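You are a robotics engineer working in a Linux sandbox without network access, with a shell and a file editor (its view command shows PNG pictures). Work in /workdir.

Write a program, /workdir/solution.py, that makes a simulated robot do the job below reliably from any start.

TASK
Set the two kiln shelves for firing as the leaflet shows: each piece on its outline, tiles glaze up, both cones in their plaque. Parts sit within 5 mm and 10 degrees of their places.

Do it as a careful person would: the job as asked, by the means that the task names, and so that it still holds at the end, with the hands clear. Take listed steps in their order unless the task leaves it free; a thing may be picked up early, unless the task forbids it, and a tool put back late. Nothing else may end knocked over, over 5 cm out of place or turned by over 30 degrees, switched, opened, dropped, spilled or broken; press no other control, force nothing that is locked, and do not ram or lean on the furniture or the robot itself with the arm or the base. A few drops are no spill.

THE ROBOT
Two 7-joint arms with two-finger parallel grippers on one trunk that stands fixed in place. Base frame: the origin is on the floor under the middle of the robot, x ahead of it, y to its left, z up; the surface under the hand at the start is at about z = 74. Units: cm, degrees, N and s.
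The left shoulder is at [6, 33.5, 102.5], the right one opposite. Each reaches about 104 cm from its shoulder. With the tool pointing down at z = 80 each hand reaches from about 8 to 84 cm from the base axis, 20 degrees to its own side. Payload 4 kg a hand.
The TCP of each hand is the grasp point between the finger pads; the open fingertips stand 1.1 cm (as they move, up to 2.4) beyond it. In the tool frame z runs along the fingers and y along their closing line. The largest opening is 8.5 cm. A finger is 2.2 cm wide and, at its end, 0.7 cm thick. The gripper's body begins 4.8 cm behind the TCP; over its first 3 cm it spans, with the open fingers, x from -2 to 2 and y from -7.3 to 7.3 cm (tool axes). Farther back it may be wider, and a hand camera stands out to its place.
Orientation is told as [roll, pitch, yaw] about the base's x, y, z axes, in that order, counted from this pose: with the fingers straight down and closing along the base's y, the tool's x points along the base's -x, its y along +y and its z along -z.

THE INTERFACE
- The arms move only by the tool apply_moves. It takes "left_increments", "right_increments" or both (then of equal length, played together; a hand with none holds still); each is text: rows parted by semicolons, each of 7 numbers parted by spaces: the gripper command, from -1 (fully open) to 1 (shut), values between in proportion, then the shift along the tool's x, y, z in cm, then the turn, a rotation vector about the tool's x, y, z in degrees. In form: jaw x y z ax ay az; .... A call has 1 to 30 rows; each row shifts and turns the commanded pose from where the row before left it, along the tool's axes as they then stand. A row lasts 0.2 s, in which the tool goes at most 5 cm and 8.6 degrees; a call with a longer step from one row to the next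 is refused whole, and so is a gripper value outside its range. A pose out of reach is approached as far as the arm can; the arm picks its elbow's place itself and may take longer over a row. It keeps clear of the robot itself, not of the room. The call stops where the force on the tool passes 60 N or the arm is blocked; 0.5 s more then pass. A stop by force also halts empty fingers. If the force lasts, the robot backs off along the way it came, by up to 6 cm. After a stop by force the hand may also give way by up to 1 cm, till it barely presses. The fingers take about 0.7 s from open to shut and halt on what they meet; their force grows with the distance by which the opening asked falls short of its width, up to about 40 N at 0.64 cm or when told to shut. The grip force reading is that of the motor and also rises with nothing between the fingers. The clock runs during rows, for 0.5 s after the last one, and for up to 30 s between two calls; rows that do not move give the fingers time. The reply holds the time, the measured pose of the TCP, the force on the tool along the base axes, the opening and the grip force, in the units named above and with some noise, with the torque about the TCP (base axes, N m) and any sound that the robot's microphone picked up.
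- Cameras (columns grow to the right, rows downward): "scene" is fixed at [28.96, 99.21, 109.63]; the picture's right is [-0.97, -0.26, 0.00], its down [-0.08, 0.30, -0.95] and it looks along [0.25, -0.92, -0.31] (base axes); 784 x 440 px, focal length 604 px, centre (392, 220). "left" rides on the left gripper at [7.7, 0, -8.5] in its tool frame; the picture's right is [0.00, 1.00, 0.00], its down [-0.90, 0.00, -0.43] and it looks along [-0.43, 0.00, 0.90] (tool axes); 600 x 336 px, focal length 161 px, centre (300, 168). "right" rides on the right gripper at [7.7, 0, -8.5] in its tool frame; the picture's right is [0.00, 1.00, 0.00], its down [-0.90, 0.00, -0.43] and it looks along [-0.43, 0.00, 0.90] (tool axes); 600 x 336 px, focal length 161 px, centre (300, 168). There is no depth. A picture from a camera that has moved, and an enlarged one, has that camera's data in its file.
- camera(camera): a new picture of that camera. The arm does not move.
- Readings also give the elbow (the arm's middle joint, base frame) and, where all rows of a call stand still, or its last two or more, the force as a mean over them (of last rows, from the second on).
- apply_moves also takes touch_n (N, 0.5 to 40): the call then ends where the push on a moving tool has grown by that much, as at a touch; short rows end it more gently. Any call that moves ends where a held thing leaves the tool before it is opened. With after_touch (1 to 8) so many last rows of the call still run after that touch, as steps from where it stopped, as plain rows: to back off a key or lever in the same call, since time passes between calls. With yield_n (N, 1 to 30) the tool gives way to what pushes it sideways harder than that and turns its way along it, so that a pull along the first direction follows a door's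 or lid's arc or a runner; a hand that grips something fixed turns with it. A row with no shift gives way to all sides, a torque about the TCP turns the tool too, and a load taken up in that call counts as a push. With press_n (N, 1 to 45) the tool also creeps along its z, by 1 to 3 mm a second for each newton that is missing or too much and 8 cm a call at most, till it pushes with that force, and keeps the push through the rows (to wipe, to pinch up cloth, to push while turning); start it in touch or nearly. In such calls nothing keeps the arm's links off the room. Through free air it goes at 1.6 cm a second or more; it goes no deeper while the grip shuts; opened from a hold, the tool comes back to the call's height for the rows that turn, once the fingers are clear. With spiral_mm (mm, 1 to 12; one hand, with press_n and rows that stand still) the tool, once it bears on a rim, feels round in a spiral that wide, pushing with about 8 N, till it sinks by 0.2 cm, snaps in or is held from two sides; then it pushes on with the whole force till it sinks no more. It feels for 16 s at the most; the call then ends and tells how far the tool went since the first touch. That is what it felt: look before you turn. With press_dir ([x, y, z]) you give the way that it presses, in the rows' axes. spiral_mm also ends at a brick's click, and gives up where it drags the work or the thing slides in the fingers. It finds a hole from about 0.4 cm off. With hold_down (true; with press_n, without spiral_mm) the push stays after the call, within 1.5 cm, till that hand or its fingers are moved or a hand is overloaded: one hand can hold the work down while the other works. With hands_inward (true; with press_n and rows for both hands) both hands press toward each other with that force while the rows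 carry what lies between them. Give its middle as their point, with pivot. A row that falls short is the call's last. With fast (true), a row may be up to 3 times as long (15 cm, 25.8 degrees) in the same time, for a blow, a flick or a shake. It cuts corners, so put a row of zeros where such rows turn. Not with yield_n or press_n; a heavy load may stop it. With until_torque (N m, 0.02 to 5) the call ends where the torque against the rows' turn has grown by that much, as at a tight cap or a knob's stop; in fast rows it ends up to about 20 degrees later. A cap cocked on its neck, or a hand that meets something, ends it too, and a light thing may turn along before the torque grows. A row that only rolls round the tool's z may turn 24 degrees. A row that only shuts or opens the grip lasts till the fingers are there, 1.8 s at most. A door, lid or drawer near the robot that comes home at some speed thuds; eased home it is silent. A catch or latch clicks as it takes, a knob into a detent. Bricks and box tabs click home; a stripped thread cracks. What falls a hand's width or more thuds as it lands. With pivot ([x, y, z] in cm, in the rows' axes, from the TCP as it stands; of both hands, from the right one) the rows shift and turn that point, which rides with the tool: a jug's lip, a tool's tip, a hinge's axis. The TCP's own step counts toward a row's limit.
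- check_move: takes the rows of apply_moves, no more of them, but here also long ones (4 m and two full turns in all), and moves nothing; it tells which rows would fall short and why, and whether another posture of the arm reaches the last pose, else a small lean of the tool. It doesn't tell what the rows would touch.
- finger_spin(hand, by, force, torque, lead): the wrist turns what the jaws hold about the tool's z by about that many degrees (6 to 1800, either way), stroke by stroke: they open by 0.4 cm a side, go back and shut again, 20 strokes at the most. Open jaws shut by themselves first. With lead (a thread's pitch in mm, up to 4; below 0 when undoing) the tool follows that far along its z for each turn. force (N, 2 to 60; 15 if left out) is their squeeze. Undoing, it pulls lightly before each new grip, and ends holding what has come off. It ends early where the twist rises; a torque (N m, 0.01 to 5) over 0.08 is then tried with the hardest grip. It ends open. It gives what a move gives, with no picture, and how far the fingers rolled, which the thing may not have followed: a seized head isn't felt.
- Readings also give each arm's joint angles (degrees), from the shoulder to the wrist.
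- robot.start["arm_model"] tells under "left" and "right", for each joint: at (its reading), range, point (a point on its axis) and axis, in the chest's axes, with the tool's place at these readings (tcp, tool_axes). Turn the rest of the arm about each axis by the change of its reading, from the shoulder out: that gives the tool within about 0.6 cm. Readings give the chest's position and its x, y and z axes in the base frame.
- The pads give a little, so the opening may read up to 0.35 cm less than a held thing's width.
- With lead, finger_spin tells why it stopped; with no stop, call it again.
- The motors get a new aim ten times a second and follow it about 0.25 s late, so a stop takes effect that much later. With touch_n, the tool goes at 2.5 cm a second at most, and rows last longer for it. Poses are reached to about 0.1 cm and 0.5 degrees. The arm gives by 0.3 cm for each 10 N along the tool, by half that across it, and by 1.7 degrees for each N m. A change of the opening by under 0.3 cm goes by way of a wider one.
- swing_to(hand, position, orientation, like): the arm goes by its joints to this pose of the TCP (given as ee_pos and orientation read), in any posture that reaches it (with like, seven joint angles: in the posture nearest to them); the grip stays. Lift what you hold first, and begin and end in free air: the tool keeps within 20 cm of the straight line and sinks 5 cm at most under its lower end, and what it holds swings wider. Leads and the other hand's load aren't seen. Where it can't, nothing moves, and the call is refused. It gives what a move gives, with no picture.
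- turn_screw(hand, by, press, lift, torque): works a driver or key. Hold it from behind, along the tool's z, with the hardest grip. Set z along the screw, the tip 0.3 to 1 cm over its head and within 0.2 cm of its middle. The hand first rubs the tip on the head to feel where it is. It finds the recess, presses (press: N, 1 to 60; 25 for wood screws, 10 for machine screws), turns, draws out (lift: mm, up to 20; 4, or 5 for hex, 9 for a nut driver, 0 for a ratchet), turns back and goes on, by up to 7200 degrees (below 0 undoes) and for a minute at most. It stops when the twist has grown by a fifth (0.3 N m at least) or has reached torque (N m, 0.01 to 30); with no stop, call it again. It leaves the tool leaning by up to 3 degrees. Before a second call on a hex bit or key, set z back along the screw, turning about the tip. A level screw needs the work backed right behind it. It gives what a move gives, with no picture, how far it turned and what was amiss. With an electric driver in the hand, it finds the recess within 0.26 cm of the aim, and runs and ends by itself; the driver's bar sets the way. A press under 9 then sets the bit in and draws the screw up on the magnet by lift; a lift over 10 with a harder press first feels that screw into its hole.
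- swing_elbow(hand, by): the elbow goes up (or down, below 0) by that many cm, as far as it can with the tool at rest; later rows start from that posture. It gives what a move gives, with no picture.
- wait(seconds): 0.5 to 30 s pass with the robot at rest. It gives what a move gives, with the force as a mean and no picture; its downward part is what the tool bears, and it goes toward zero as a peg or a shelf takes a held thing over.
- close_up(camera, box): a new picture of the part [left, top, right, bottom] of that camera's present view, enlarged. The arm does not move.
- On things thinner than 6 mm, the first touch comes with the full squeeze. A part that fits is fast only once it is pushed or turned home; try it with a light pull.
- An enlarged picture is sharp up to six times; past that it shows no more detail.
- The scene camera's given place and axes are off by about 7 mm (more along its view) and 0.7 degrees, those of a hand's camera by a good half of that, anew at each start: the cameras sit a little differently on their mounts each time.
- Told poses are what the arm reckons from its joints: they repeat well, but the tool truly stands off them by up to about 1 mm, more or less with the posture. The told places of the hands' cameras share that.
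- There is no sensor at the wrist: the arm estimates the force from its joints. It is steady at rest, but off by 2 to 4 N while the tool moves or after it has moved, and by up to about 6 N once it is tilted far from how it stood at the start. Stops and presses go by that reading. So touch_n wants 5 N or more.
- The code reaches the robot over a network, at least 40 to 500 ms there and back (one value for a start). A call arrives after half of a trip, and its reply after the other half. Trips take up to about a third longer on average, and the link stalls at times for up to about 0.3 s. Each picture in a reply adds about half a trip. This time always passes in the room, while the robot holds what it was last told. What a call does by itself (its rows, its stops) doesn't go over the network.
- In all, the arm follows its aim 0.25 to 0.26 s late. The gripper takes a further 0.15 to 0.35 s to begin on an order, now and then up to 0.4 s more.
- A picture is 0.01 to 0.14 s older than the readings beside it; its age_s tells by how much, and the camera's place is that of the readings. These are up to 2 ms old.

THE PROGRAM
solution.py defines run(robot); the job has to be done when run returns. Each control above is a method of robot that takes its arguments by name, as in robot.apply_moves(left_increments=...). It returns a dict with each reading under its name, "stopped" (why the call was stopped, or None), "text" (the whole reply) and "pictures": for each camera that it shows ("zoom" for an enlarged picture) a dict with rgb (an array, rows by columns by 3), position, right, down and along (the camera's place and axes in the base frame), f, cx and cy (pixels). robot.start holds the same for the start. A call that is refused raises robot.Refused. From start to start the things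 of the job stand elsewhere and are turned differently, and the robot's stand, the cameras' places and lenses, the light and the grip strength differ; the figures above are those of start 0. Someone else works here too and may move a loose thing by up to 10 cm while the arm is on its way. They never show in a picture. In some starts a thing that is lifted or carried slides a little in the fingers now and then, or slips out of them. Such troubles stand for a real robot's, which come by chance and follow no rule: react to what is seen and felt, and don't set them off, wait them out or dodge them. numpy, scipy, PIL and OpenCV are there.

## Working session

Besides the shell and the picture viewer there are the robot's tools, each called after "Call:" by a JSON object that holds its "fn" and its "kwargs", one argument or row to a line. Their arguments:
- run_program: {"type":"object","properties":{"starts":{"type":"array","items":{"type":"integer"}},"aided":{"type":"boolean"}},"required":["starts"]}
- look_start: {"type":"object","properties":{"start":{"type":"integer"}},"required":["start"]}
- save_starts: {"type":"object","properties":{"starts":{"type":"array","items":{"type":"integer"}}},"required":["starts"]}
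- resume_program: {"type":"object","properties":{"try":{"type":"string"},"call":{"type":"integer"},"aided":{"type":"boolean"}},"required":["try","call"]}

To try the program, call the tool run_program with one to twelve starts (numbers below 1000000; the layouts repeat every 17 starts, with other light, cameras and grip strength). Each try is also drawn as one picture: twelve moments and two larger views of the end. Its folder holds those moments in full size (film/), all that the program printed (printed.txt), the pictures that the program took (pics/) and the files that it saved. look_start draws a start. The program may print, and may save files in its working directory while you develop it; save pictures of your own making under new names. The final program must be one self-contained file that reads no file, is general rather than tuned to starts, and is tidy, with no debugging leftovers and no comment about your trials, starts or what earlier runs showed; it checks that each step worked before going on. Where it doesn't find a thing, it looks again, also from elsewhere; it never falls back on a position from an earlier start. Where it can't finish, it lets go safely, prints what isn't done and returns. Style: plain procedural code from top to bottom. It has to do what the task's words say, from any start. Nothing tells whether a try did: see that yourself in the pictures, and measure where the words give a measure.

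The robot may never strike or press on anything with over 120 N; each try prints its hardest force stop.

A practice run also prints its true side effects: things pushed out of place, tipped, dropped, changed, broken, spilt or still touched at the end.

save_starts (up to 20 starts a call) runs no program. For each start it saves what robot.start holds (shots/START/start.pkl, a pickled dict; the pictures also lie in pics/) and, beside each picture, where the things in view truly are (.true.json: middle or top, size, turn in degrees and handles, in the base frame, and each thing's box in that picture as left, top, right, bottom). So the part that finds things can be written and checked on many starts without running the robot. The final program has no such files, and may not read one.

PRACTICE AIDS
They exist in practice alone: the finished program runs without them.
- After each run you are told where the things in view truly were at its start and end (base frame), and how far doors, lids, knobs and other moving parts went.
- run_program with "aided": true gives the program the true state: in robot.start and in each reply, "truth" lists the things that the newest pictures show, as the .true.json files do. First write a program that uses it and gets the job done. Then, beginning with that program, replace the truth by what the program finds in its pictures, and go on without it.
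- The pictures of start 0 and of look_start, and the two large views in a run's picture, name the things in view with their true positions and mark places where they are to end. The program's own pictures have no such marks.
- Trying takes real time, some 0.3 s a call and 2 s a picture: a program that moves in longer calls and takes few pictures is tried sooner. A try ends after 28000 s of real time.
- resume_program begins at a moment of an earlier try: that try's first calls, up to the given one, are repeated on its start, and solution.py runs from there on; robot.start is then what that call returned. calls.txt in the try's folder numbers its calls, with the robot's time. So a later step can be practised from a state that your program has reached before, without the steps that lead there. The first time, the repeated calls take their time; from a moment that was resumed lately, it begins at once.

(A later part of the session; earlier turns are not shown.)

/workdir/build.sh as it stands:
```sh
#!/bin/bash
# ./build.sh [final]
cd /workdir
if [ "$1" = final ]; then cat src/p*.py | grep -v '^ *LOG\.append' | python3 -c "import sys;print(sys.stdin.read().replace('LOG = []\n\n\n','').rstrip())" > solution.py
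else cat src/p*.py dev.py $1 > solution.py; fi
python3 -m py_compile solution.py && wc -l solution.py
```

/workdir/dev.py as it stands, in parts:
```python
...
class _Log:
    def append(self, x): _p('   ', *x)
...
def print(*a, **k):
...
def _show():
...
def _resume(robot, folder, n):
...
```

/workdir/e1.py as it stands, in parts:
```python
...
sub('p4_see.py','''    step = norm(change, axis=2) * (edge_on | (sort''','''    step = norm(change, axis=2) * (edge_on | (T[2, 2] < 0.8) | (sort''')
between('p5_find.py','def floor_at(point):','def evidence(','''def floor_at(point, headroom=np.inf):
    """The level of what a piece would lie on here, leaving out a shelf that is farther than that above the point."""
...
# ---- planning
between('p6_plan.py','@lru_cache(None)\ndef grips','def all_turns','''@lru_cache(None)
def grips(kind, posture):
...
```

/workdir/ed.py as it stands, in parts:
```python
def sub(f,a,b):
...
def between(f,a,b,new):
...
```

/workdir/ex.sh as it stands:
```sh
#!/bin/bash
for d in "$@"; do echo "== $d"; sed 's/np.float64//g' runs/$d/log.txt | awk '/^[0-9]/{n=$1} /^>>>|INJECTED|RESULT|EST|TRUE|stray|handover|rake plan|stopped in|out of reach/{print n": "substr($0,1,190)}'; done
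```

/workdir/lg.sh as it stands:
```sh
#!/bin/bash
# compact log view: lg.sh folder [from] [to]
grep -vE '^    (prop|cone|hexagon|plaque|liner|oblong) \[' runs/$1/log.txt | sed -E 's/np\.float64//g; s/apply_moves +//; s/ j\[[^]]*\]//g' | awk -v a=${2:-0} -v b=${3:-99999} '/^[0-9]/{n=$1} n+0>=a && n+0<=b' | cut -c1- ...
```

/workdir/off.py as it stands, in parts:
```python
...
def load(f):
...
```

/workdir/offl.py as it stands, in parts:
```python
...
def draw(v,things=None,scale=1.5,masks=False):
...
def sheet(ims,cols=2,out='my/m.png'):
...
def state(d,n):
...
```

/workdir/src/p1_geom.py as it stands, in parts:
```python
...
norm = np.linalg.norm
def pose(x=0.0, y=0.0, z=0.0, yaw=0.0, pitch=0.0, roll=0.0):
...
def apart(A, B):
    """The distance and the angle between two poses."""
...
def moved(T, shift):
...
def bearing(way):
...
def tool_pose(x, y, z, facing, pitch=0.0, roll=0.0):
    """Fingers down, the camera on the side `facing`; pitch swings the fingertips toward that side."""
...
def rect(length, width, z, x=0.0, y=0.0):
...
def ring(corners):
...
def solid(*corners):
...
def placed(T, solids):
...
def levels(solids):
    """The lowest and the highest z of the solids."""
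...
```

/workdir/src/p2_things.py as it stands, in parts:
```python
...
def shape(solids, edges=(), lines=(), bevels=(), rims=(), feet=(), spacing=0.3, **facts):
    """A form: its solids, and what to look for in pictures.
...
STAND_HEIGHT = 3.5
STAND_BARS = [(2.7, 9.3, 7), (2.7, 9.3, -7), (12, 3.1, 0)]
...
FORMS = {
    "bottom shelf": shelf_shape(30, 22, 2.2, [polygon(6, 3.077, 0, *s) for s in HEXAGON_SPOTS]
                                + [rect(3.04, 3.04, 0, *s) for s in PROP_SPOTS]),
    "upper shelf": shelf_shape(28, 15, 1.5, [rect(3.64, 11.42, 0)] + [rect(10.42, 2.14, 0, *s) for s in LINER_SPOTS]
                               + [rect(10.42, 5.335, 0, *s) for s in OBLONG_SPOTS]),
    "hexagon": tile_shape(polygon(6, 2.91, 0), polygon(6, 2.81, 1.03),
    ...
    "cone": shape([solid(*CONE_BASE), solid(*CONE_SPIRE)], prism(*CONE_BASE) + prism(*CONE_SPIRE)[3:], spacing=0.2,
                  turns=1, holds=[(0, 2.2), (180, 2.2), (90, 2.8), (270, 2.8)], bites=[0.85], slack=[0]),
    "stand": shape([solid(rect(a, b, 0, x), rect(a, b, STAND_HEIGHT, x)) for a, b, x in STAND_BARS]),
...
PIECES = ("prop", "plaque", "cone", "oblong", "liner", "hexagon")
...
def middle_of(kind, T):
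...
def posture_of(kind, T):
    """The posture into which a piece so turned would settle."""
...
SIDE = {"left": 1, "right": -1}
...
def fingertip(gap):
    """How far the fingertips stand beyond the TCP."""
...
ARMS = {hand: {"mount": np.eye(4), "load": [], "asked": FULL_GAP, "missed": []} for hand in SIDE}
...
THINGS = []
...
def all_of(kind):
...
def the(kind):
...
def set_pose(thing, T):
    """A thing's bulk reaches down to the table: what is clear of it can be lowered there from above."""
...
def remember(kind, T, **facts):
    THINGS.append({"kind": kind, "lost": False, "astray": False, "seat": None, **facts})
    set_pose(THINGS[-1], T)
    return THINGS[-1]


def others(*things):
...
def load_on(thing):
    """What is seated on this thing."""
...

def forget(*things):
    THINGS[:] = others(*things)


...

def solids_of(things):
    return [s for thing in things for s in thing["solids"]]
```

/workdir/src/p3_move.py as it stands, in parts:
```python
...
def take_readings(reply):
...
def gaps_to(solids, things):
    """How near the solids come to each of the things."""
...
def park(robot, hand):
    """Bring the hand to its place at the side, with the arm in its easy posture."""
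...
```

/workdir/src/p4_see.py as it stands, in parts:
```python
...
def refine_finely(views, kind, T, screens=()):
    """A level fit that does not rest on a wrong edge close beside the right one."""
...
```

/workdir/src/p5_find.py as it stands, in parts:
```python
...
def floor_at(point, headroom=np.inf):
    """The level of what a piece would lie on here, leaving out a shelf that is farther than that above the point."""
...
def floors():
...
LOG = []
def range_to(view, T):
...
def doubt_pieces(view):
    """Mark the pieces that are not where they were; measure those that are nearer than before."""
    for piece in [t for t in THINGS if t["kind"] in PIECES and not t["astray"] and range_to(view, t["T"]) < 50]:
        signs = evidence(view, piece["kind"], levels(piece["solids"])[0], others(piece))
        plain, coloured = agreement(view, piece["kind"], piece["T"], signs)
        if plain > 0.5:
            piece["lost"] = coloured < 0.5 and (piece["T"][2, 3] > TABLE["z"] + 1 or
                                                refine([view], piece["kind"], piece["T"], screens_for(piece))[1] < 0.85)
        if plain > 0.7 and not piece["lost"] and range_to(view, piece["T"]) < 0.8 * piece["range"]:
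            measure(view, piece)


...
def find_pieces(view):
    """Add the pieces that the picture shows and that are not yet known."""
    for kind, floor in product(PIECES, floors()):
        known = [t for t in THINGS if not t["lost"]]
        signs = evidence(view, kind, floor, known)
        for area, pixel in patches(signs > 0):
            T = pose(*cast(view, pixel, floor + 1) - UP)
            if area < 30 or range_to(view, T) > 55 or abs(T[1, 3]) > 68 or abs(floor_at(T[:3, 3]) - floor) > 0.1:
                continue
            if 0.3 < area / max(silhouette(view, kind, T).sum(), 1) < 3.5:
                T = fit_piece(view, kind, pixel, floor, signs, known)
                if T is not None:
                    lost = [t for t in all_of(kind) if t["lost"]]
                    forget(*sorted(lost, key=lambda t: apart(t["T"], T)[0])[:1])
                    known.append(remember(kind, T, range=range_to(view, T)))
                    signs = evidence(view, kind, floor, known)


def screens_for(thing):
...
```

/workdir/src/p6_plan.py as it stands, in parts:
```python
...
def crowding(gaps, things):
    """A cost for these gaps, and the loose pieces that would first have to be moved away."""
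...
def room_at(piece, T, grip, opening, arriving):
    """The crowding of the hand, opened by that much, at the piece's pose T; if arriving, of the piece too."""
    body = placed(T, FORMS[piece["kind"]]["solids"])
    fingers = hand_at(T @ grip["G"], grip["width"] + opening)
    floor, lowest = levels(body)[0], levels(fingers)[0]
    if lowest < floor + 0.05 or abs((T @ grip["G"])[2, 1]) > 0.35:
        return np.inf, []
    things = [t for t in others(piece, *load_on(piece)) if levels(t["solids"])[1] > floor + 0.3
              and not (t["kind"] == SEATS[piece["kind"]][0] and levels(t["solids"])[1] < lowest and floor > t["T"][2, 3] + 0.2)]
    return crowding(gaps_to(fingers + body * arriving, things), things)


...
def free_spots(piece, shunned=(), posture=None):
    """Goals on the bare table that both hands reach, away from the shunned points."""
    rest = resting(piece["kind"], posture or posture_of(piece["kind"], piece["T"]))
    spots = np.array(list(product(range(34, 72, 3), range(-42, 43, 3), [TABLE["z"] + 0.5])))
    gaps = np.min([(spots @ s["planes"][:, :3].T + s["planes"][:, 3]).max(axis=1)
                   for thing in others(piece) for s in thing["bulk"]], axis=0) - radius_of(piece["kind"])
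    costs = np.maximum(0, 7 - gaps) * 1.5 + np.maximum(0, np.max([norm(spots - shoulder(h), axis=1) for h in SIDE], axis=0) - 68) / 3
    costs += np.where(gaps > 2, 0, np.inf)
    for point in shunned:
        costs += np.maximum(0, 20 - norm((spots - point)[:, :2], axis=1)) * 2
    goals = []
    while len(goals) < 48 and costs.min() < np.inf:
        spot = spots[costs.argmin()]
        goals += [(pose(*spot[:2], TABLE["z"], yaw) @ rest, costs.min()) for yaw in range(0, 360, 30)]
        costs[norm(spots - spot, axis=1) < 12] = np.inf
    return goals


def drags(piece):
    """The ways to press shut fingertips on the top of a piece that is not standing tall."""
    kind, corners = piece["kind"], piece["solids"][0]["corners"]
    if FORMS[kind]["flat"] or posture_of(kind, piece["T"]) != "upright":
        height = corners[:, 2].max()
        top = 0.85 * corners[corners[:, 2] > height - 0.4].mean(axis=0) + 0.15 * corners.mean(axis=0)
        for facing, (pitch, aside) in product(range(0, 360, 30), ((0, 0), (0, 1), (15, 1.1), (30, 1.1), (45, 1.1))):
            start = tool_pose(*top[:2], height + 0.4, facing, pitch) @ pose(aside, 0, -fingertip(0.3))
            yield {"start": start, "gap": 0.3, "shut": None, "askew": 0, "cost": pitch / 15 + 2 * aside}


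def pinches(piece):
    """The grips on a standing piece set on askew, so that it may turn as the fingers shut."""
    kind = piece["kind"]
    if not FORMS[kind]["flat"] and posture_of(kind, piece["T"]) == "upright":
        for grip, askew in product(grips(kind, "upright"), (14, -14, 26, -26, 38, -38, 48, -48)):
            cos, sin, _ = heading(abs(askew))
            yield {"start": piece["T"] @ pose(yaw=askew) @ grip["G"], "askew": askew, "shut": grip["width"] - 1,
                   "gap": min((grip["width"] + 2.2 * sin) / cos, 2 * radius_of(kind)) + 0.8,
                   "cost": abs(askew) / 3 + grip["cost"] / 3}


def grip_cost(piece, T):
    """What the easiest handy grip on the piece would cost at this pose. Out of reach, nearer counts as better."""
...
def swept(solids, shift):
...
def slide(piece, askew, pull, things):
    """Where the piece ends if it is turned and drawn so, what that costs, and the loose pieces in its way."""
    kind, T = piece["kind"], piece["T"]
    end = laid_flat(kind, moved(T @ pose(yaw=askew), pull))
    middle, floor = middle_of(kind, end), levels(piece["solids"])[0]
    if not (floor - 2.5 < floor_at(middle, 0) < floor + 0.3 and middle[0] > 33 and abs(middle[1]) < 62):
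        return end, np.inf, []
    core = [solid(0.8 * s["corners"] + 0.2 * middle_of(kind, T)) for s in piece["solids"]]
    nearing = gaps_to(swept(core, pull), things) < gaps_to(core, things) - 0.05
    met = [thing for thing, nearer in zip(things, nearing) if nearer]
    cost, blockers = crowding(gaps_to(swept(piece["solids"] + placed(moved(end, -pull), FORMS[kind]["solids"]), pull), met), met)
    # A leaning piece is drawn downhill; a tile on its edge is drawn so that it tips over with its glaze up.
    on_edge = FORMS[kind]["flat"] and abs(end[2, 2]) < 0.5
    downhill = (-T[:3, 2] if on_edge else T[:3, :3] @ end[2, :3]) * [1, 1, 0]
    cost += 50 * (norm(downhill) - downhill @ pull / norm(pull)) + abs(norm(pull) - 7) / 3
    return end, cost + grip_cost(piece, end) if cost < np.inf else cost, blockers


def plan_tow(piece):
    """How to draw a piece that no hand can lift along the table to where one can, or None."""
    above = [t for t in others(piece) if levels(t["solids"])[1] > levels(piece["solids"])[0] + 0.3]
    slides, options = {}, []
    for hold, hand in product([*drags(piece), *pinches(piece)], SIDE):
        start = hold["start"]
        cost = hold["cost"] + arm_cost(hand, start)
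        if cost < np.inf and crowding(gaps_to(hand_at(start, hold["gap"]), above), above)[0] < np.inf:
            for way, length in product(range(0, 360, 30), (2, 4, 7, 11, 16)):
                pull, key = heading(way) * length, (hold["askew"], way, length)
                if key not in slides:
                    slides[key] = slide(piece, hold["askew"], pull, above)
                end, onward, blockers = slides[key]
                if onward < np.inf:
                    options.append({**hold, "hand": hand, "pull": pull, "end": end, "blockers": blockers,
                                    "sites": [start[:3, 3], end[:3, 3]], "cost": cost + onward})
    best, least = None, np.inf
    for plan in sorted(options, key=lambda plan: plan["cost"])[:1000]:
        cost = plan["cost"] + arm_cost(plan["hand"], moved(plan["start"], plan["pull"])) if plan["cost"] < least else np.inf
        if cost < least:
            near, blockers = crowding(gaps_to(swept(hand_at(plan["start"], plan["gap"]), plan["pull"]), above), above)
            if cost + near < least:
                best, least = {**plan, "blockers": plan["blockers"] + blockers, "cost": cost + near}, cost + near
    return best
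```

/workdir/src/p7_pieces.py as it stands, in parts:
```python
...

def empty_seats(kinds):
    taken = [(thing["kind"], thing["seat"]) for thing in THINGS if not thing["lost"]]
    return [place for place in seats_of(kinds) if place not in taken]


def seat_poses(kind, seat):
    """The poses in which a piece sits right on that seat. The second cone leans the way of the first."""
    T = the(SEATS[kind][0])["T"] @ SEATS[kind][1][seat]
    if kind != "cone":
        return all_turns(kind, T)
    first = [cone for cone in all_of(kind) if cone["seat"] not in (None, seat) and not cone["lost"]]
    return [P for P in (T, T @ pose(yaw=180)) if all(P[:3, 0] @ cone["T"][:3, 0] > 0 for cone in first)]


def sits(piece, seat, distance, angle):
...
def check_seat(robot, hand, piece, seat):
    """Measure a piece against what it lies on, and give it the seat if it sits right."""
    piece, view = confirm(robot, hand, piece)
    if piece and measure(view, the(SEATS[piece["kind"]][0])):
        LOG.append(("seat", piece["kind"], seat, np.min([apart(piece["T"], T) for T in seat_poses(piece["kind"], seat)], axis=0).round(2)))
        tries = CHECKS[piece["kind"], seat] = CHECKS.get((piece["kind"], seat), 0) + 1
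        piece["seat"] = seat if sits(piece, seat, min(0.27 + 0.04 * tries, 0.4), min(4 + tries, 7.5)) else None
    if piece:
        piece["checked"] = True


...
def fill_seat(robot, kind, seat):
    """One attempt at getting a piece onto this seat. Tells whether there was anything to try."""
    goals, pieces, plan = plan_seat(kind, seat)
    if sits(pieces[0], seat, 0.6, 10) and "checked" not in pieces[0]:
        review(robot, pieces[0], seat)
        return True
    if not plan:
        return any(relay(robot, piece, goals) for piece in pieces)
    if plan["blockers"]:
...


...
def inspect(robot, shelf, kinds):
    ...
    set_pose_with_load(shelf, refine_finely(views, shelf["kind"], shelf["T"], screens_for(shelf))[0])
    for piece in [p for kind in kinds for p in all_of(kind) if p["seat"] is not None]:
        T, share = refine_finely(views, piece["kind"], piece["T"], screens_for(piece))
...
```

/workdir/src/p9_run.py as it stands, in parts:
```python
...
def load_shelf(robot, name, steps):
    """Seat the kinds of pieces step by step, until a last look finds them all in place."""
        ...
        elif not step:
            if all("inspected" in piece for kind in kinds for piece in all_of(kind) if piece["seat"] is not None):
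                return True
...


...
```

```bash
cd /workdir; for d in runs/029_start* runs/033_start*; do [ -d $d ] && echo $d $(grep -m1 -o "'z': np.float64([0-9.]*" $d/log.txt | cut -c17-22) $(python3 - $d <<'E'
import pickle,glob,sys
f=sorted(glob.glob(sys.argv[1]+'/tr*.pkl'))
for g in f[:30]:
    t=[q for q in pickle.load(open(g,'rb')) if 'bottom' in q['name']]
    if t: print(t[0]['foot_top_z']);break
E
); done; cat x2.py
```

```text
runs/029_start28 73.915
runs/029_start29 73.949
runs/029_start30 73.954
runs/029_start31 73.994
runs/029_start32 74.044
runs/029_start33 73.863
runs/029_start36 73.957
runs/029_start40 73.876
runs/033_start1 74.060 [74.0, 76.2]
runs/033_start16 73.800 [74.0, 76.2]
runs/033_start2 74.009 [74.0, 76.2]
runs/033_start25 73.940 [74.0, 76.2]
runs/033_start26 73.868 [74.0, 76.2]
runs/033_start27 73.894 [74.0, 76.2]
runs/033_start28 73.889 [74.0, 76.2]
runs/033_start3 73.978 [74.0, 76.2]
runs/033_start4 73.900 [74.0, 76.2]
runs/033_start5 73.925 [74.0, 76.2]
runs/033_start6 73.880 [74.0, 76.2]
runs/033_start7 73.971 [74.0, 76.2]
import os
_K = int(os.getcwd().split('start')[-1])
def _drop(robot, kind, pitch, spot=None, height=0.7, roll=0):
    opts = []
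    for piece, grip, hand in product(loose(kind), grips(kind, 'upright'), SIDE):
        if abs(tool_numbers(grip['G'])[4] - 45) < 1 and grip['cost'] < 5.7:
            c = arm_cost(hand, piece['T'] @ grip['G'])
            if c < np.inf: opts.append((c + room_at(piece, piece['T'], grip, 1.4, False)[0], len(opts), piece, grip, hand))
    if not opts or min(opts)[0] > 25: return _p('NO DROP', kind)
    _, _, piece, grip, hand = min(opts)
    arm = ARMS[hand]; take_turn(robot, hand)
    travel(robot, hand, moved(piece['T'] @ grip['G'], HOVER * UP), grip['width'] + 1.4)
    piece = confirm(robot, hand, piece)[0]
    if not piece: return _p('NO DROP', kind)
    target = piece['T'] @ grip['G']
    go(robot, hand, moved(target, HOVER * UP), target, target, touch_n=10); set_gap(robot, hand, grip['width'] - 1.2)
    forget(piece); arm['load'] = placed(inv(grip['G']), FORMS[kind]['solids'])
    opts = []
    for (S, c), facing in product(free_spots(piece)[::12] if spot is None else [(pose(*spot), 0)], (60, 90, 120)):
        T = tool_pose(*S[:3, 3], facing * SIDE[hand], pitch, roll)
        T = moved(T, (S[2, 3] + height - levels(hand_at(T, grip['width'] + 1) + placed(T, arm['load']))[0]) * UP)
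        opts.append((c + way_cost(hand, [T, T], 5), len(opts), T))
    T = min(opts)[2]
    travel(robot, hand, T)
    arm['load'] = []; set_gap(robot, hand, grip['width'] + 1.5); rise(robot, hand)
    _p('DROPPED', kind, T[:3, 3].round(1))
    recover(robot, kind, np.r_[T[:2, 3], TABLE['z']])
    _truth(robot, kind, T[:3, 3])
    for _ in range(5):
        if not any(p['astray'] and set_right(robot, p) for p in list(THINGS)): break
    _p('RESULT', kind, 'astray', sum(p['astray'] for p in THINGS), 'missing', missing(kind))
def _truth(robot, kind, near):
    for p in all_of(kind):
        if p['astray']: _p('   EST', middle_of(kind, p['T']).round(2), round(tilt_of(p['T'])))
    tr = pickle.load(open(sorted(f for f in os.listdir('.') if f.startswith('tr'))[-1], 'rb'))
    for t in (tr if isinstance(tr, list) else sum(tr.values(), [])):
        if t.get('tilt', 0) and t['tilt'] > 3: _p('   TRUE', t)
def _run(robot):
    take_readings(robot.start)
    for hand, arm in ARMS.items():
        arm["aim"] = arm["at"]; arm["first view"] = make_view(hand, robot.start["pictures"][hand])
    survey(robot)
    for kind in (('liner', 'cone'), ('oblong', 'prop'), ('hexagon', 'cone'), ('plaque', 'prop'))[_K % 4]:
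        _drop(robot, kind, -60 if FORMS[kind]['flat'] else -35)
    for hand in SIDE: park(robot, hand)
```

```bash
cd /workdir; python3 - <<'E'
from offl import *
# measure the stand's bars
vs=[state('runs/033_start28',n) for n in (392,395,398)]
st=the('stand');print(st['T'].round(2))
def stand(l,w,c,h,wb,hb):
    ends=[(rect(w,l,0,s*c),rect(w,l,h,s*c)) for s in (1,-1)]
    mid=rect(2*c-w,wb,0),rect(2*c-w,wb,hb)
    return shape([solid(*e) for e in ends]+[solid(*mid)],sum([ring(e[1]) for e in ends],[])+[ring(mid[1])[0],ring(mid[1])[2]])
ims=[]
FORMS['stand']=stand(9.3,2.7,7,3.5,3.1,1.8)
for v in vs: ims.append(draw(v,[st],1.3))
sheet(ims,2)
E
```

```text
[[-0.03 -1.    0.   55.49]
 [ 1.   -0.03  0.   23.77]
 [ 0.    0.    1.   74.  ]
 [ 0.    0.    0.    1.  ]]
```

View /workdir/my/m.png

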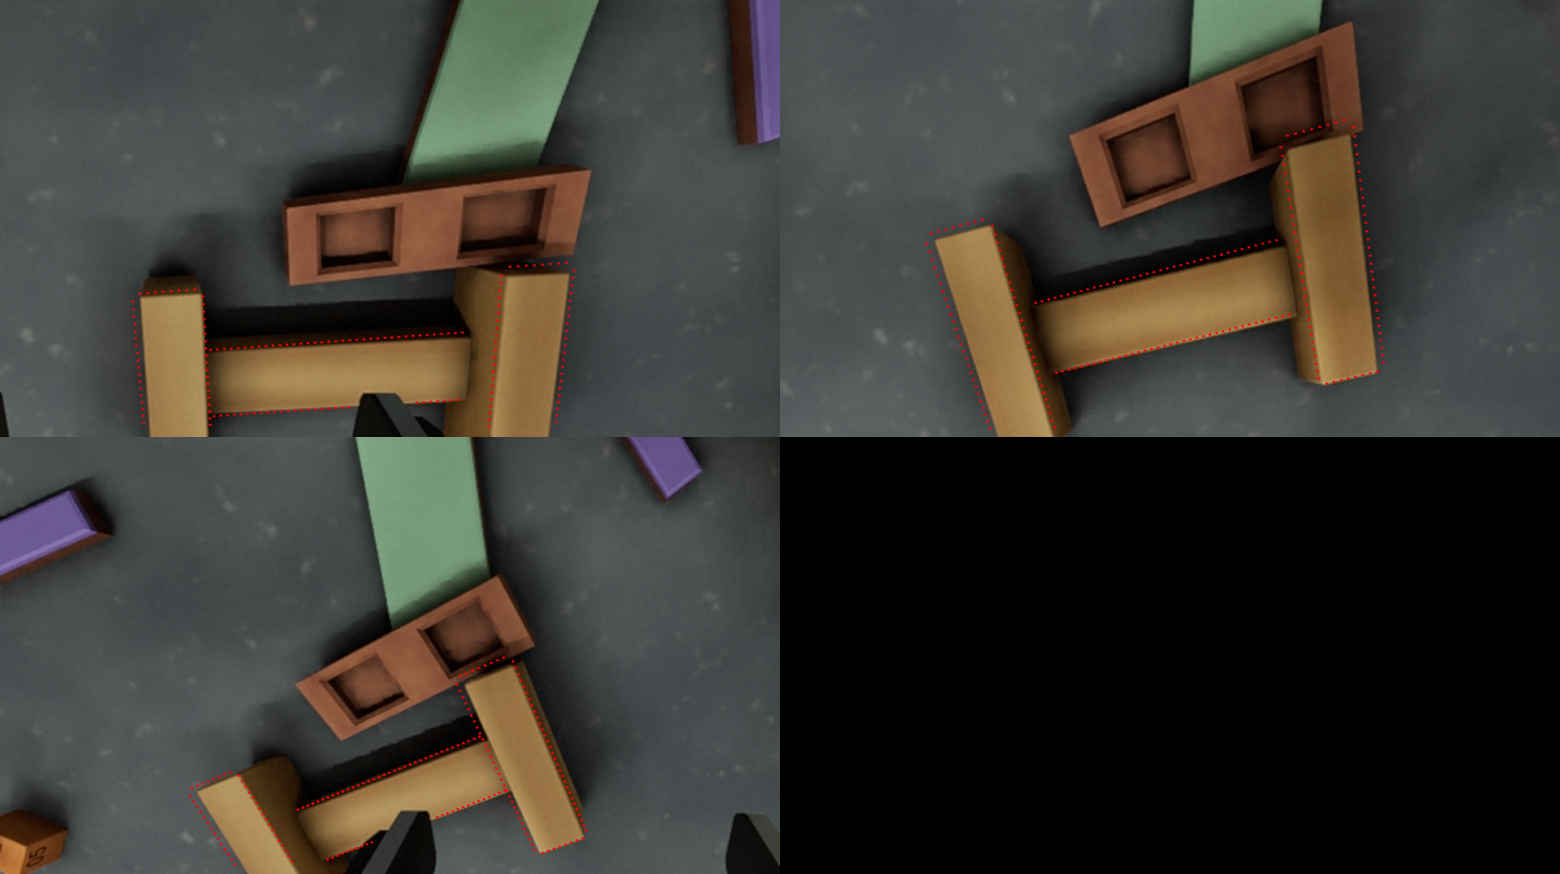

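```bash
cd /workdir; grep -h "^    inspect" runs/0{29,33}_start*/log.txt | sed 's/np.float64//g' | tr -d '[]' | awk '{n[$2]++; if ($4<0.65||$6>0.3) {b[$2]++; s[$2]=s[$2]" "$4"/"$6}} END{for(k in n) print k, n[k], b[k], s[k]}'; cat ed.py; grep -n "STAND_" src/*.py
```

```text
plaque 16 7  0.73/0.33 0.56/0.35 0.64/0.19 0.57/0.19 0.83/0.36 0.83/0.54 0.63/0.06
hexagon 160 28  0.62/0.06 0.61/0.11 0.61/0.02 0.61/0.15 0.54/0.09 0.61/0.21 0.58/0.15 0.61/0.26 0.55/0.12 0.61/0.11 0.53/0.17 0.63/0.03 0.55/0.19 0.6/0.15 0.58/0.24 0.63/0.11 0.53/0.22 0.57/0.14 0.64/0.18 0.59/0.14 0.59/0.26 0.61/0.15 0.6/0.35 0.54/0.07 0.61/0.17 0.61/0.23 0.62/0.12 0.64/0.05
liner 32 2  0.53/0.36 0.67/0.33
prop 80  
cone 32 1  0.88/0.31
oblong 32 1  0.8/0.31
def sub(f,a,b):
    f='/workdir/src/'+f if not f.startswith('/') else f
    s=open(f).read();assert s.count(a)>=1,(f,a);open(f,'w').write(s.replace(a,b))
def between(f,a,b,new):
    f='/workdir/src/'+f if not f.startswith('/') else f
    s=open(f).read();i=s.index(a);k=s.index(b,i) if b else len(s);open(f,'w').write(s[:i]+new+s[k:])
src/p2_things.py:44:STAND_HEIGHT = 3.5
src/p2_things.py:45:STAND_BARS = [(2.7, 9.3, 7), (2.7, 9.3, -7), (12, 3.1, 0)]
src/p2_things.py:72:    "stand": shape([solid(rect(a, b, 0, x), rect(a, b, STAND_HEIGHT, x)) for a, b, x in STAND_BARS]),
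src/p7_pieces.py:50:                        ("upper shelf", find_shelf(views, "upper shelf", TABLE["z"] + STAND_HEIGHT))):
src/p7_pieces.py:57:            remember("stand", moved(the("upper shelf")["T"], -STAND_HEIGHT * UP))
```

```bash
cd /workdir; python3 - <<'E'
from ed import *
sub('p2_things.py','STAND_BARS = [(2.7, 9.3, 7), (2.7, 9.3, -7), (12, 3.1, 0)]','STAND_BARS = [(2.7, 9.3, STAND_HEIGHT, 7), (2.7, 9.3, STAND_HEIGHT, -7), (12, 3.1, 1.8, 0)]')
sub('p2_things.py','solid(rect(a, b, 0, x), rect(a, b, STAND_HEIGHT, x)) for a, b, x in STAND_BARS','solid(rect(a, b, 0, x), rect(a, b, top, x)) for a, b, top, x in STAND_BARS')
sub('p2_things.py','bites=[0.85]','bites=[1.05]')
sub('p2_things.py','''def forget(*things):''','''def unseat(piece):
    for thing in (*load_on(piece), piece):
        thing.update(seat=None, checked=False)


def forget(*things):''')
sub('p2_things.py','''"astray": False, "seat": None, **facts})''','''"astray": False, "seat": None, "checked": False, "inspected": False, **facts})''')
sub('p6_plan.py','others(piece, *load_on(piece))','others(piece)')
sub('p7_pieces.py','''        piece["seat"] = seat if sits(piece, seat, min(0.27 + 0.04 * tries, 0.4), min(4 + tries, 7.5)) else None
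''','''        if sits(piece, seat, min(0.27 + 0.04 * tries, 0.4), min(4 + tries, 7.5)):
            piece["seat"] = seat
        else:
            unseat(piece)
''')
sub('p7_pieces.py','''and "checked" not in pieces[0]:''','''and not pieces[0]["checked"]:''')
between('p7_pieces.py','''    for piece in [p for kind in kinds for p in all_of(kind) if p["seat"] is not None]:''',None,'''    for piece in (p for kind in kinds for p in all_of(kind) if p["seat"] is not None):
        T, share = refine_finely(views, piece["kind"], piece["T"], screens_for(piece))
        set_pose(piece, T)
        piece["inspected"] = True
        LOG.append(("inspect", piece["kind"], piece["seat"], round(share, 2), piece["lost"], np.min([apart(T, P) for P in seat_poses(piece["kind"], piece["seat"])], axis=0).round(2)))
        if share < 0.65 or piece["lost"] or not sits(piece, piece["seat"], 0.3, 6):
            unseat(piece)


''')
sub('p9_run.py','''all("inspected" in piece for kind''','''all(piece["inspected"] for kind''')
# tiles on edge; things lying under a piece
between('p6_plan.py','def drags(piece):','def pinches','''def on_edge(piece):
    return FORMS[piece["kind"]]["flat"] and posture_of(piece["kind"], piece["T"]) not in ("upright", "upside down")


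def drags(piece):
    """The ways to press shut fingertips on the top of a piece that is not standing tall.

    A tile on its edge is pressed along a line, about which it can tip over."""
    kind, corners = piece["kind"], piece["solids"][0]["corners"]
    if FORMS[kind]["flat"] or posture_of(kind, piece["T"]) != "upright":
        height = corners[:, 2].max()
        top = 0.85 * corners[corners[:, 2] > height - 0.4].mean(axis=0) + 0.15 * corners.mean(axis=0)
        facings, leans = range(0, 360, 30), [(0, 0), (0, 1), (15, 1.1), (30, 1.1), (45, 1.1)]
        if on_edge(piece):
            facings, leans = bearing(piece["T"][:, 2]) + np.array([0, 180]), [(15, 1.1), (-15, -1.1), (30, 1.1), (-30, -1.1)]
        for facing, (pitch, aside) in product(facings, leans):
            start = tool_pose(*top[:2], height + 0.4, facing, pitch) @ pose(aside, 0, -fingertip(0.3))
            yield {"start": start, "gap": 0.3, "shut": None, "askew": 0, "cost": abs(pitch) / 15 + 2 * abs(aside)}


''')
between('p6_plan.py','''    nearing = gaps_to(swept(core''','''def plan_tow''','''    met = [thing for thing, before, after in zip(things, gaps_to(core, things), gaps_to(swept(core, pull), things))
           if after < before - 0.05 and (before > 0.4 or levels(thing["solids"])[1] > middle_of(kind, T)[2])]
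    cost, blockers = crowding(gaps_to(swept(piece["solids"] + placed(moved(end, -pull), FORMS[kind]["solids"]), pull), met), met)
    # A leaning piece is drawn downhill; a tile on its edge is drawn so that it tips over, best with its glaze up.
    downhill = (-T[:3, 2] if on_edge(piece) else T[:3, :3] @ end[2, :3]) * [1, 1, 0]
    along = downhill @ pull / norm(pull)
    cost += 50 * (norm(downhill) - max(along, -0.7 * along * on_edge(piece))) + abs(norm(pull) - 7) / 3
    return end, cost + grip_cost(piece, end) if cost < np.inf else cost, blockers


''')
sub('p5_find.py','''    for piece in [t for t in THINGS if t["kind"] in PIECES and not t["astray"] and range_to(view, t["T"]) < 50]:
''','''    uncovered = [t for t in THINGS if t["kind"] in PIECES and floor_at(t["T"][:3, 3]) < t["T"][2, 3] + 4]
    for piece in [t for t in uncovered if not t["astray"] and range_to(view, t["T"]) < 50]:
''')
sub('p5_find.py','''    for kind, floor in product(PIECES, floors()):
        known''','''    for kind, floor in product([kind for kind in PIECES if empty_seats([kind])], floors()):
        known''')
s=open('src/p7_pieces.py').read()
i=s.index('def empty_seats');k=s.index('def seat_poses');blk=s[i:k]
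open('src/p7_pieces.py','w').write(s[:i]+s[k:])
sub('p2_things.py','def solids_of(things):',blk+'def solids_of(things):')
E
grep -n '"checked"\|"inspected"' src/*.py
```

```text
src/p2_things.py:170:    THINGS.append({"kind": kind, "lost": False, "astray": False, "seat": None, "checked": False, "inspected": False, **facts})
src/p7_pieces.py:405:        piece["checked"] = True
src/p7_pieces.py:425:    if sits(pieces[0], seat, 0.6, 10) and not pieces[0]["checked"]:
src/p7_pieces.py:461:        piece["inspected"] = True
src/p9_run.py:16:            if all(piece["inspected"] for kind in kinds for piece in all_of(kind) if piece["seat"] is not None):
```

```bash
cd /workdir; python3 - <<'E'
from ed import *
between('p7_pieces.py','''    for piece in (p for kind in kinds for p in all_of(kind) if p["seat"] is not None):''',None,'''    for piece, seat in [(p, p["seat"]) for kind in kinds for p in all_of(kind) if p["seat"] is not None]:
        T, share = refine_finely(views, piece["kind"], piece["T"], screens_for(piece))
        set_pose(piece, T)
        LOG.append(("inspect", piece["kind"], seat, round(share, 2), piece["lost"], np.min([apart(T, P) for P in seat_poses(piece["kind"], seat)], axis=0).round(2)))
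        least_share, distance = (0.4, 0.4) if piece["inspected"] else (0.65, 0.3)
        piece["inspected"] = True
        if share < least_share or piece["lost"] or not sits(piece, seat, distance, 7.5):
            unseat(piece)


''')
E
./ex.sh 033_start5 | cut -c1-160 | grep -n -i "liner\|INJ" | head -20; ls -d runs/03[0-3]* | head -40; ls x*.py; cat x1.py | head -30; head -5 runs/033_start5/calls.txt
```

```text
5:116: INJECTED DROP at row 3 of 13
8:149: INJECTED DROP at row 5 of 16
11:171: INJECTED DROP at row 2 of 14
14:207: INJECTED DROP at row 9 of 16
17:376: INJECTED DROP at row 8 of 15
18:377: >>> The liner slipped out of the fingers; looking for it.
19:390:     stray liner [60.75  8.15 74.94] upright 51 False 0.98 0.53
23:409:     stray liner [61.47  8.18 74.86] left up 90 True 0.82 0.4
27:428:     stray liner [61.45  6.36 74.86] left up 90 True 0.85 0.38
31:447:     stray liner [61.46  4.45 74.86] left up 90 True 0.84 0.37
35:466:     stray liner [61.5   2.75 74.86] left up 90 True 0.86 0.36
39:485:     stray liner [61.59  1.36 74.86] left up 90 True 0.87 0.39
43:504:     stray liner [61.67  7.6  74.86] left up 90 True 0.84 0.39
47:523:     stray liner [60.99  8.86 74.86] left up 90 True 0.82 0.38
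51:542:     stray liner [61.06 12.56 74.86] left up 90 True 0.84 0.42
55:561:     stray liner [59.64 11.68 74.86] left up 90 True 0.81 0.38
59:580:     stray liner [62.74 13.42 74.86] left up 90 True 0.84 0.45
63:599:     stray liner [61.35 12.52 74.86] left up 90 True 0.88 0.44
67:618:     stray liner [59.87 12.51 74.86] left up 90 True 0.71 0.41
71:637:     stray liner [63.12  6.74 74.86] left up 90 True 0.86 0.46
runs/030_start36
runs/031_start0
runs/031_start1
runs/031_start2
runs/031_start3
runs/031_start4
runs/031_start5
runs/031_start6
runs/031_start7
runs/032_start10
runs/032_start11
runs/032_start12
runs/032_start13
runs/032_start14
runs/032_start15
runs/032_start8
runs/032_start9
runs/033_start1
runs/033_start16
runs/033_start2
runs/033_start25
runs/033_start26
runs/033_start27
runs/033_start28
runs/033_start3
runs/033_start4
runs/033_start5
runs/033_start6
runs/033_start7
x1.py
x2.py
x3.py
def _run(robot):
    _resume(robot, '029_start36', 326)
    take_readings(robot.start)
    for a in ARMS.values(): a['aim'] = a['at']; a['load'] = []
    hand = 'left'; arm = ARMS[hand]
    study(look(robot, hand)); _show()
    for k, (gap, force, pitch, pull) in enumerate(((2.5, 8, 0, (0, 7, 0)), (0, 6, 25, (0, 4, 0)))):
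        piece = sorted(all_of('oblong'), key=lambda p: -p['T'][1, 3])[k]
        top = piece['T'][:3, 3] + 1.03 * UP
        T = tool_pose(*top + (0.4 + 1.1 * np.sin(np.radians(pitch))) * UP, -90, pitch) @ pose(z=-fingertip(max(gap, 0.3)))
        travel(robot, hand, moved(T, HOVER * UP), gap)
        go(robot, hand, T, T)
        go(robot, hand, moved(T, -1.2 * UP), touch_n=force, pace=0.1)
        go(robot, hand, moved(arm['aim'], pull), pace=0.25, press_n=force, press_dir=(-UP @ T[:3, :3]).tolist())
        arm['aim'] = arm['at']
        rise(robot, hand)
        watch(robot, hand, top)
        study(look(robot, hand)); _show()
1 2.5 s swing_elbow
2 9.7 s apply_moves
3 15.3 s apply_moves
4 15.7 s camera
5 17.6 s apply_moves
```

```bash
cd /workdir; ./lg.sh 033_start5 408 413 120 | grep -v "^ "; ./lg.sh 033_start28 473 478 120 | grep -v "^ "; cat > x5.py <<'E'

_K = int(os.getcwd().split('start')[-1])
_CAP = 420
def _run(robot):
    clock = robot.start['clock']
    folder, n = {5: ('033_start5', 411), 25: ('033_start25', 592), 28: ('033_start28', 400 if clock < 660 else 476)}[_K]
    _resume(robot, folder, n)
    take_readings(robot.start)
    for a in ARMS.values(): a['aim'] = a['at']; a['load'] = []
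    _show()
    done = load_shelf(robot, "upper shelf", [["plaque"], ["liner", "oblong"], ["cone"]])
    for hand in SIDE: park(robot, hand)
    print('DONE', done)
E
./build.sh x5.py; ls runs/033_start5/st41*.pkl runs/033_start28/st47*.pkl runs/033_start25/st59*.pkl
```

```text
408 camera left   
409 close_up left   
410 761.3 left n6 [56.45, 10.25, 86.43] [-0.1, 12.0, 155.1] gap 8.49 F[-1.0, 0.0, -0.3]  
411 camera left   
412 close_up left   
413 766.4 left n8 [62.61, 8.12, 85.12] [-0.2, -0.1, 180.0] gap 0.37 F[0.0, 0.1, -0.1]  
473 camera left   
474 close_up left   
475 759.5 left n9 [40.04, 20.93, 100.57] [0.0, 5.0, 156.0] gap 8.52 F[-0.4, 0.7, 1.4]  
476 camera left   
477 762.3 left n9 [59.05, 20.97, 97.6] [-0.2, 38.0, 156.0] gap 8.52 F[-2.6, 2.3, -0.2]  
478 camera left   
2070 solution.py
runs/033_start25/st592.pkl
runs/033_start25/st593.pkl
runs/033_start25/st595.pkl
runs/033_start25/st596.pkl
runs/033_start25/st598.pkl
runs/033_start25/st599.pkl
runs/033_start28/st470.pkl
runs/033_start28/st471.pkl
runs/033_start28/st473.pkl
runs/033_start28/st474.pkl
runs/033_start28/st476.pkl
runs/033_start28/st478.pkl
runs/033_start5/st411.pkl
runs/033_start5/st412.pkl
runs/033_start5/st419.pkl
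```

Call:
{"fn": "resume_program", "kwargs": {
  "try": "033_start5",
  "call": 410,
  "aided": true
}}

```text
start 5: the program ran to its end; ended at 1655 s after 407 calls; force stops 0; side effects: none; picture: runs/034_start5/film.png
truly, at the start (base frame, cm): bottom shelf middle [58.3, -20.0, 75.1], turned -90.0 degrees; upper shelf middle [55.5, 12.2, 78.2], turned -90.0 degrees; small hexagon middle [37.4, -26.0, 74.5], turned 104.0 degrees; small hexagon middle [50.0, -51.5, 74.5], turned -137.0 degrees; small hexagon middle [28.9, -47.4, 74.5], turned -103.0 degrees; small hexagon middle [78.0, -33.7, 74.5], turned -95.0 degrees; small hexagon middle [67.4, -61.5, 74.5], turned -172.0 degrees; small hexagon middle [41.0, -41.4, 74.5], turned -173.0 degrees; small hexagon middle [66.8, -41.4, 74.5], turned -164.0 degrees; small hexagon middle [92.5, -35.8, 74.5], turned 156.0 degrees; shelf prop middle [76.3, -12.8, 76.5], turned -108.0 degrees; shelf prop middle [54.9, -42.4, 76.5], turned -5.0 degrees; shelf prop middle [36.0, -4.8, 76.5], turned -141.0 degrees; shelf prop middle [66.7, -0.8, 76.5], turned 69.0 degrees; small oblong middle [72.0, 12.5, 74.5], turned -24.0 degrees; short liner middle [73.5, 26.1, 74.5], turned -87.0 degrees
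truly, at the end (base frame, cm): bottom shelf middle [58.3, -20.0, 75.1], turned -90.0 degrees; upper shelf middle [58.3, -20.0, 82.0], turned -90.0 degrees; small hexagon middle [51.7, -25.7, 76.7], turned -30.0 degrees; small hexagon middle [51.5, -14.2, 76.7], turned 30.0 degrees; small hexagon middle [65.1, -14.2, 76.7], turned -90.0 degrees; small hexagon middle [65.0, -25.7, 76.7], turned 150.0 degrees; shelf prop middle [63.9, -31.8, 78.7], turned -90.0 degrees; shelf prop middle [52.8, -31.8, 78.7], turned 90.0 degrees; small oblong middle [61.9, -11.7, 83.3], turned -90.0 degrees; short liner middle [62.5, -28.2, 83.3], turned -90.0 degrees; witness cone middle [55.4, -20.0, 86.4], turned -90.0 degrees; small oblong middle [54.7, -28.3, 83.3], turned -90.0 degrees; short liner middle [54.2, -11.7, 83.3], turned 90.0 degrees; witness cone middle [60.9, -20.0, 86.4], turned -90.0 degrees; cone plaque middle [58.1, -20.0, 83.4], turned 90.0 degrees; insulator bead middle [50.8, -85.0, 75.0], turned -93.0 degrees
DONE True
```

Call:
{"fn": "resume_program", "kwargs": {
  "try": "033_start28",
  "call": 399,
  "aided": true
}}

```text
start 28: the program ran to its end; ended at 877 s after 129 calls; force stops 0; side effects: none; picture: runs/035_start28/film.png
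truly, at the start (base frame, cm): bottom shelf middle [58.3, -15.0, 75.1], turned -90.0 degrees; upper shelf middle [55.6, 23.8, 78.2], turned -89.0 degrees; small hexagon middle [68.1, -52.1, 74.5], turned -2.0 degrees; small hexagon middle [53.6, -37.5, 74.5], turned -18.0 degrees; small hexagon middle [82.0, -30.7, 74.5], turned -4.0 degrees; small hexagon middle [46.5, -50.7, 74.5], turned 41.0 degrees; small hexagon middle [41.0, -35.7, 74.5], turned -114.0 degrees; small hexagon middle [56.0, -56.4, 74.5], turned -128.0 degrees; small hexagon middle [68.0, -42.5, 74.5], turned -65.0 degrees; small hexagon middle [91.6, -34.9, 74.5], turned 10.0 degrees; shelf prop middle [43.6, -2.0, 76.5], turned -1.0 degrees; shelf prop middle [75.5, -21.2, 76.5], turned 148.0 degrees; shelf prop middle [78.0, 24.7, 76.5], turned 165.0 degrees; shelf prop middle [53.4, 3.7, 76.5], turned 154.0 degrees; small oblong middle [67.5, 17.3, 74.5], turned 165.0 degrees; short liner middle [69.6, 7.0, 74.5], turned 16.0 degrees
truly, at the end (base frame, cm): bottom shelf middle [58.3, -15.0, 75.1], turned -90.0 degrees; upper shelf middle [58.4, -14.9, 82.0], turned -91.0 degrees; small hexagon middle [51.6, -9.2, 76.7], turned -30.0 degrees; small hexagon middle [52.1, -21.1, 76.7], turned 31.0 degrees; small hexagon middle [58.3, -20.6, 76.7], turned 150.0 degrees; small hexagon middle [65.1, -9.2, 76.7], turned -90.0 degrees; small hexagon middle [65.0, -20.7, 76.7], turned -30.0 degrees; shelf prop middle [52.7, -26.7, 78.7], turned -180.0 degrees; shelf prop middle [63.9, -26.8, 78.7], turned 90.0 degrees; shelf prop middle [52.8, -3.1, 78.7], turned 90.0 degrees; small oblong middle [54.7, -23.3, 83.3], turned 90.0 degrees; short liner middle [54.3, -6.7, 83.3], turned -91.0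 degrees; witness cone middle [55.6, -14.9, 86.4], turned -90.0 degrees; small oblong middle [62.2, -6.7, 83.3], turned -91.0 degrees; short liner middle [62.4, -23.3, 83.3], turned -91.0 degrees; witness cone middle [61.1, -14.9, 86.4], turned -90.0 degrees
DONE True
```

Call:
{"fn": "resume_program", "kwargs": {
  "try": "033_start25",
  "call": 591,
  "aided": true
}}

```text
start 25: the program ran to its end; ended at 1111 s after 88 calls; force stops 0; side effects: none; picture: runs/036_start25/film.png
truly, at the start (base frame, cm): bottom shelf middle [60.0, -15.3, 75.1], turned -90.0 degrees; upper shelf middle [56.6, 17.2, 78.2], turned -96.0 degrees; small hexagon middle [81.2, -45.8, 74.5], turned -44.0 degrees; small hexagon middle [39.9, -16.0, 74.5], turned 63.0 degrees; small hexagon middle [55.8, -54.3, 74.5], turned -111.0 degrees; small hexagon middle [38.4, -25.0, 74.5], turned 107.0 degrees; small hexagon middle [53.6, -44.7, 74.5], turned 65.0 degrees; small hexagon middle [33.8, -40.3, 74.5], turned 137.0 degrees; small hexagon middle [79.8, -34.3, 74.5], turned -40.0 degrees; small hexagon middle [75.3, -24.0, 74.5], turned -93.0 degrees; shelf prop middle [74.9, -15.1, 76.5], turned -59.0 degrees; shelf prop middle [84.4, -26.6, 76.5], turned 160.0 degrees; shelf prop middle [69.1, 29.2, 76.5], turned -57.0 degrees; shelf prop middle [70.8, 7.8, 76.5], turned -74.0 degrees; small oblong middle [66.8, 16.5, 74.5], turned -82.0 degrees; short liner middle [89.6, 30.0, 74.5], turned -85.0 degrees
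truly, at the end (base frame, cm): bottom shelf middle [60.0, -15.3, 75.1], turned -90.0 degrees; upper shelf middle [59.9, -15.2, 82.0], turned -89.0 degrees; small hexagon middle [60.1, -21.0, 76.7], turned 31.0 degrees; small hexagon middle [53.3, -21.1, 76.7], turned 150.0 degrees; small hexagon middle [66.8, -9.4, 76.7], turned -29.0 degrees; small hexagon middle [53.3, -9.5, 76.7], turned -150.0 degrees; shelf prop middle [54.5, -27.1, 78.7], turned -179.0 degrees; small oblong middle [56.6, -23.7, 83.3], turned -89.0 degrees; short liner middle [64.3, -23.2, 83.3], turned -89.0 degrees; witness cone middle [62.9, -15.2, 86.4], turned -89.0 degrees; small oblong middle [63.5, -6.5, 83.3], turned 90.0 degrees; short liner middle [55.7, -7.1, 83.3], turned -89.0 degrees; witness cone middle [57.3, -15.3, 86.4], turned -89.0 degrees; cone plaque middle [60.1, -15.3, 83.4], turned -89.0 degrees; insulator bead middle [50.8, -80.0, 75.0], turned -93.0 degrees; insulator bead middle [57.8, -83.0, 75.0], turned -88.0 degrees
DONE True
```

```bash
cd /workdir; ./ex.sh 034_start5 035_start28 036_start25 | cut -c1-165 | grep -v "apply_moves"
```

```text
== 034_start5
:   rake plan 0.16s ('right', [61.3, 8.2, 78.8, 5.0, 30.0, 0.0], [13.9, -8.0, 0.0], 0.3, None, (66.2), [])
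4:   rake plan 0.15s ('right', [61.3, 8.3, 79.0, 5.3, 30.0, 0.0], [13.9, -8.0, 0.0], 0.3, None, (65.8), [])
21:     stray liner [61.51  8.09 74.86] left up 90 True 0.82 0.4
21:   rake plan 0.14s ('right', [61.4, 8.1, 78.8, 4.9, 30.0, 0.0], [13.9, -8.0, 0.0], 0.3, None, (66.5), [])
25:   rake plan 0.16s ('right', [61.3, 8.1, 79.0, 5.2, 30.0, 0.0], [13.9, -8.0, 0.0], 0.3, None, (66.1), [])
42:     stray liner [61.52  8.02 74.86] left up 90 True 0.81 0.38
42:   rake plan 0.15s ('right', [61.4, 8.0, 78.8, 4.9, 30.0, 0.0], [13.9, -8.0, 0.0], 0.3, None, (66.7), [])
46:   rake plan 0.16s ('right', [61.3, 8.0, 79.0, 5.2, 30.0, 0.0], [13.9, -8.0, 0.0], 0.3, None, (66.3), [])
63:     stray liner [61.53  8.05 74.86] left up 90 True 0.84 0.39
63:   rake plan 0.13s ('right', [61.4, 8.0, 78.8, 4.9, 30.0, 0.0], [13.9, -8.0, 0.0], 0.3, None, (66.6), [])
67:   rake plan 0.15s ('right', [61.4, 8.0, 79.0, 5.3, 30.0, 0.0], [13.9, -8.0, 0.0], 0.3, None, (66.3), [])
84:     stray liner [61.54  8.07 74.86] left up 90 True 0.84 0.39
84:   rake plan 0.15s ('right', [61.4, 8.1, 78.8, 4.9, 30.0, 0.0], [13.9, -8.0, 0.0], 0.3, None, (66.5), [])
88:   rake plan 0.16s ('right', [61.4, 8.1, 79.0, 5.2, 30.0, 0.0], [13.9, -8.0, 0.0], 0.3, None, (66.0), [])
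105:     stray liner [61.6   7.97 74.86] left up 90 True 0.82 0.39
105:   rake plan 0.15s ('right', [61.5, 8.0, 78.8, 4.9, 30.0, 0.0], [13.9, -8.0, 0.0], 0.3, None, (66.5), [])
109:   rake plan 0.14s ('right', [61.4, 7.9, 79.0, 5.2, 30.0, 0.0], [13.9, -8.0, 0.0], 0.3, None, (66.2), [])
127:     stray liner [61.57  7.88 74.86] left up 90 True 0.85 0.4
127:   rake plan 0.14s ('right', [61.4, 7.9, 78.8, 4.9, 30.0, 0.0], [13.9, -8.0, 0.0], 0.3, None, (67.0), [])
131:   rake plan 0.15s ('right', [61.4, 7.9, 79.0, 5.3, 30.0, 0.0], [13.9, -8.0, 0.0], 0.3, None, (66.4), [])
148:     stray liner [61.68  7.61 74.86] left up 90 True 0.86 0.39
148:   rake plan 0.13s ('right', [61.5, 7.6, 78.8, 4.9, 30.0, 0.0], [13.9, -8.0, 0.0], 0.3, None, (66.8), [])
152:   rake plan 0.13s ('right', [61.5, 7.6, 79.0, 5.3, 30.0, 0.0], [13.9, -8.0, 0.0], 0.3, None, (66.1), [])
169:     stray liner [61.68  7.64 74.86] left up 90 True 0.8 0.39
169:   rake plan 0.13s ('right', [61.5, 7.6, 78.8, 4.9, 30.0, 0.0], [13.9, -8.0, 0.0], 0.3, None, (66.8), [])
173:   rake plan 0.14s ('right', [61.5, 7.6, 79.0, 5.3, 30.0, 0.0], [13.9, -8.0, 0.0], 0.3, None, (66.2), [])
190:     stray liner [61.78  7.54 74.86] left up 90 True 0.82 0.4
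190:   rake plan 0.12s ('right', [61.6, 7.5, 78.8, 4.9, 30.0, 0.0], [13.9, -8.0, 0.0], 0.3, None, (66.2), [])
194:   rake plan 0.14s ('right', [61.6, 7.5, 79.0, 5.3, 30.0, 0.0], [13.9, -8.0, 0.0], 0.3, None, (66.1), [])
211:     stray liner [61.83  7.55 74.86] left up 90 True 0.84 0.41
211:   rake plan 0.12s ('right', [61.7, 7.5, 78.8, 5.0, 30.0, 0.0], [13.9, -8.0, 0.0], 0.3, None, (66.1), [])
215:   rake plan 0.13s ('right', [61.7, 7.5, 79.0, 5.3, 30.0, 0.0], [13.9, -8.0, 0.0], 0.3, None, (66.2), [])
232:     stray liner [61.65  7.03 74.86] left up 90 True 0.85 0.4
232:   rake plan 0.14s ('right', [61.5, 7.0, 78.8, 4.8, 30.0, 0.0], [13.9, -8.0, 0.0], 0.3, None, (67.1), [])
236:   rake plan 0.12s ('right', [61.5, 7.0, 79.0, 5.1, 30.0, 0.0], [13.9, -8.0, 0.0], 0.3, None, (66.6), [])
253:     stray liner [62.84  5.97 74.63] upside down 168 False 0.72 0.83
253:   rake plan 0.46s ('left', [63.1, 4.6, 78.2, -30.0, -0.0, 0.0], [0.0, 7.0, 0.0], 0.3, None, (17.3), [])
256:   rake plan 0.51s ('left', [63.0, 4.5, 78.2, -30.0, -0.0, 0.0], [0.0, 7.0, 0.0], 0.3, None, (17.4), [])
272:     stray liner [62.84 12.73 74.44] upside down 180 True 0.72 0.88
272:   handover plan 0.97s right [-0.7, 0.0, -1.7, 180.0, -45.0, -180.0] [3.0, 0.0, 2.8, 180.0, 32.0, 0.0] 32.9 []
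272:   handover plan 0.95s right [-0.7, 0.0, -1.7, 180.0, -45.0, -180.0] [3.0, 0.0, 2.8, 180.0, 32.0, 0.0] 32.9 []
276:   handover plan 0.62s right [-0.7, 0.0, -1.7, 180.0, -45.0, -180.0] [3.0, 0.0, 2.8, 180.0, 32.0, 0.0] 28.4 []
306:     stray liner [ 33.94 -20.83  74.44] upright 0 True 0.72 0.76
407: >>> DONE True
== 035_start28
129: >>> DONE True
== 036_start25
88: >>> DONE True
```

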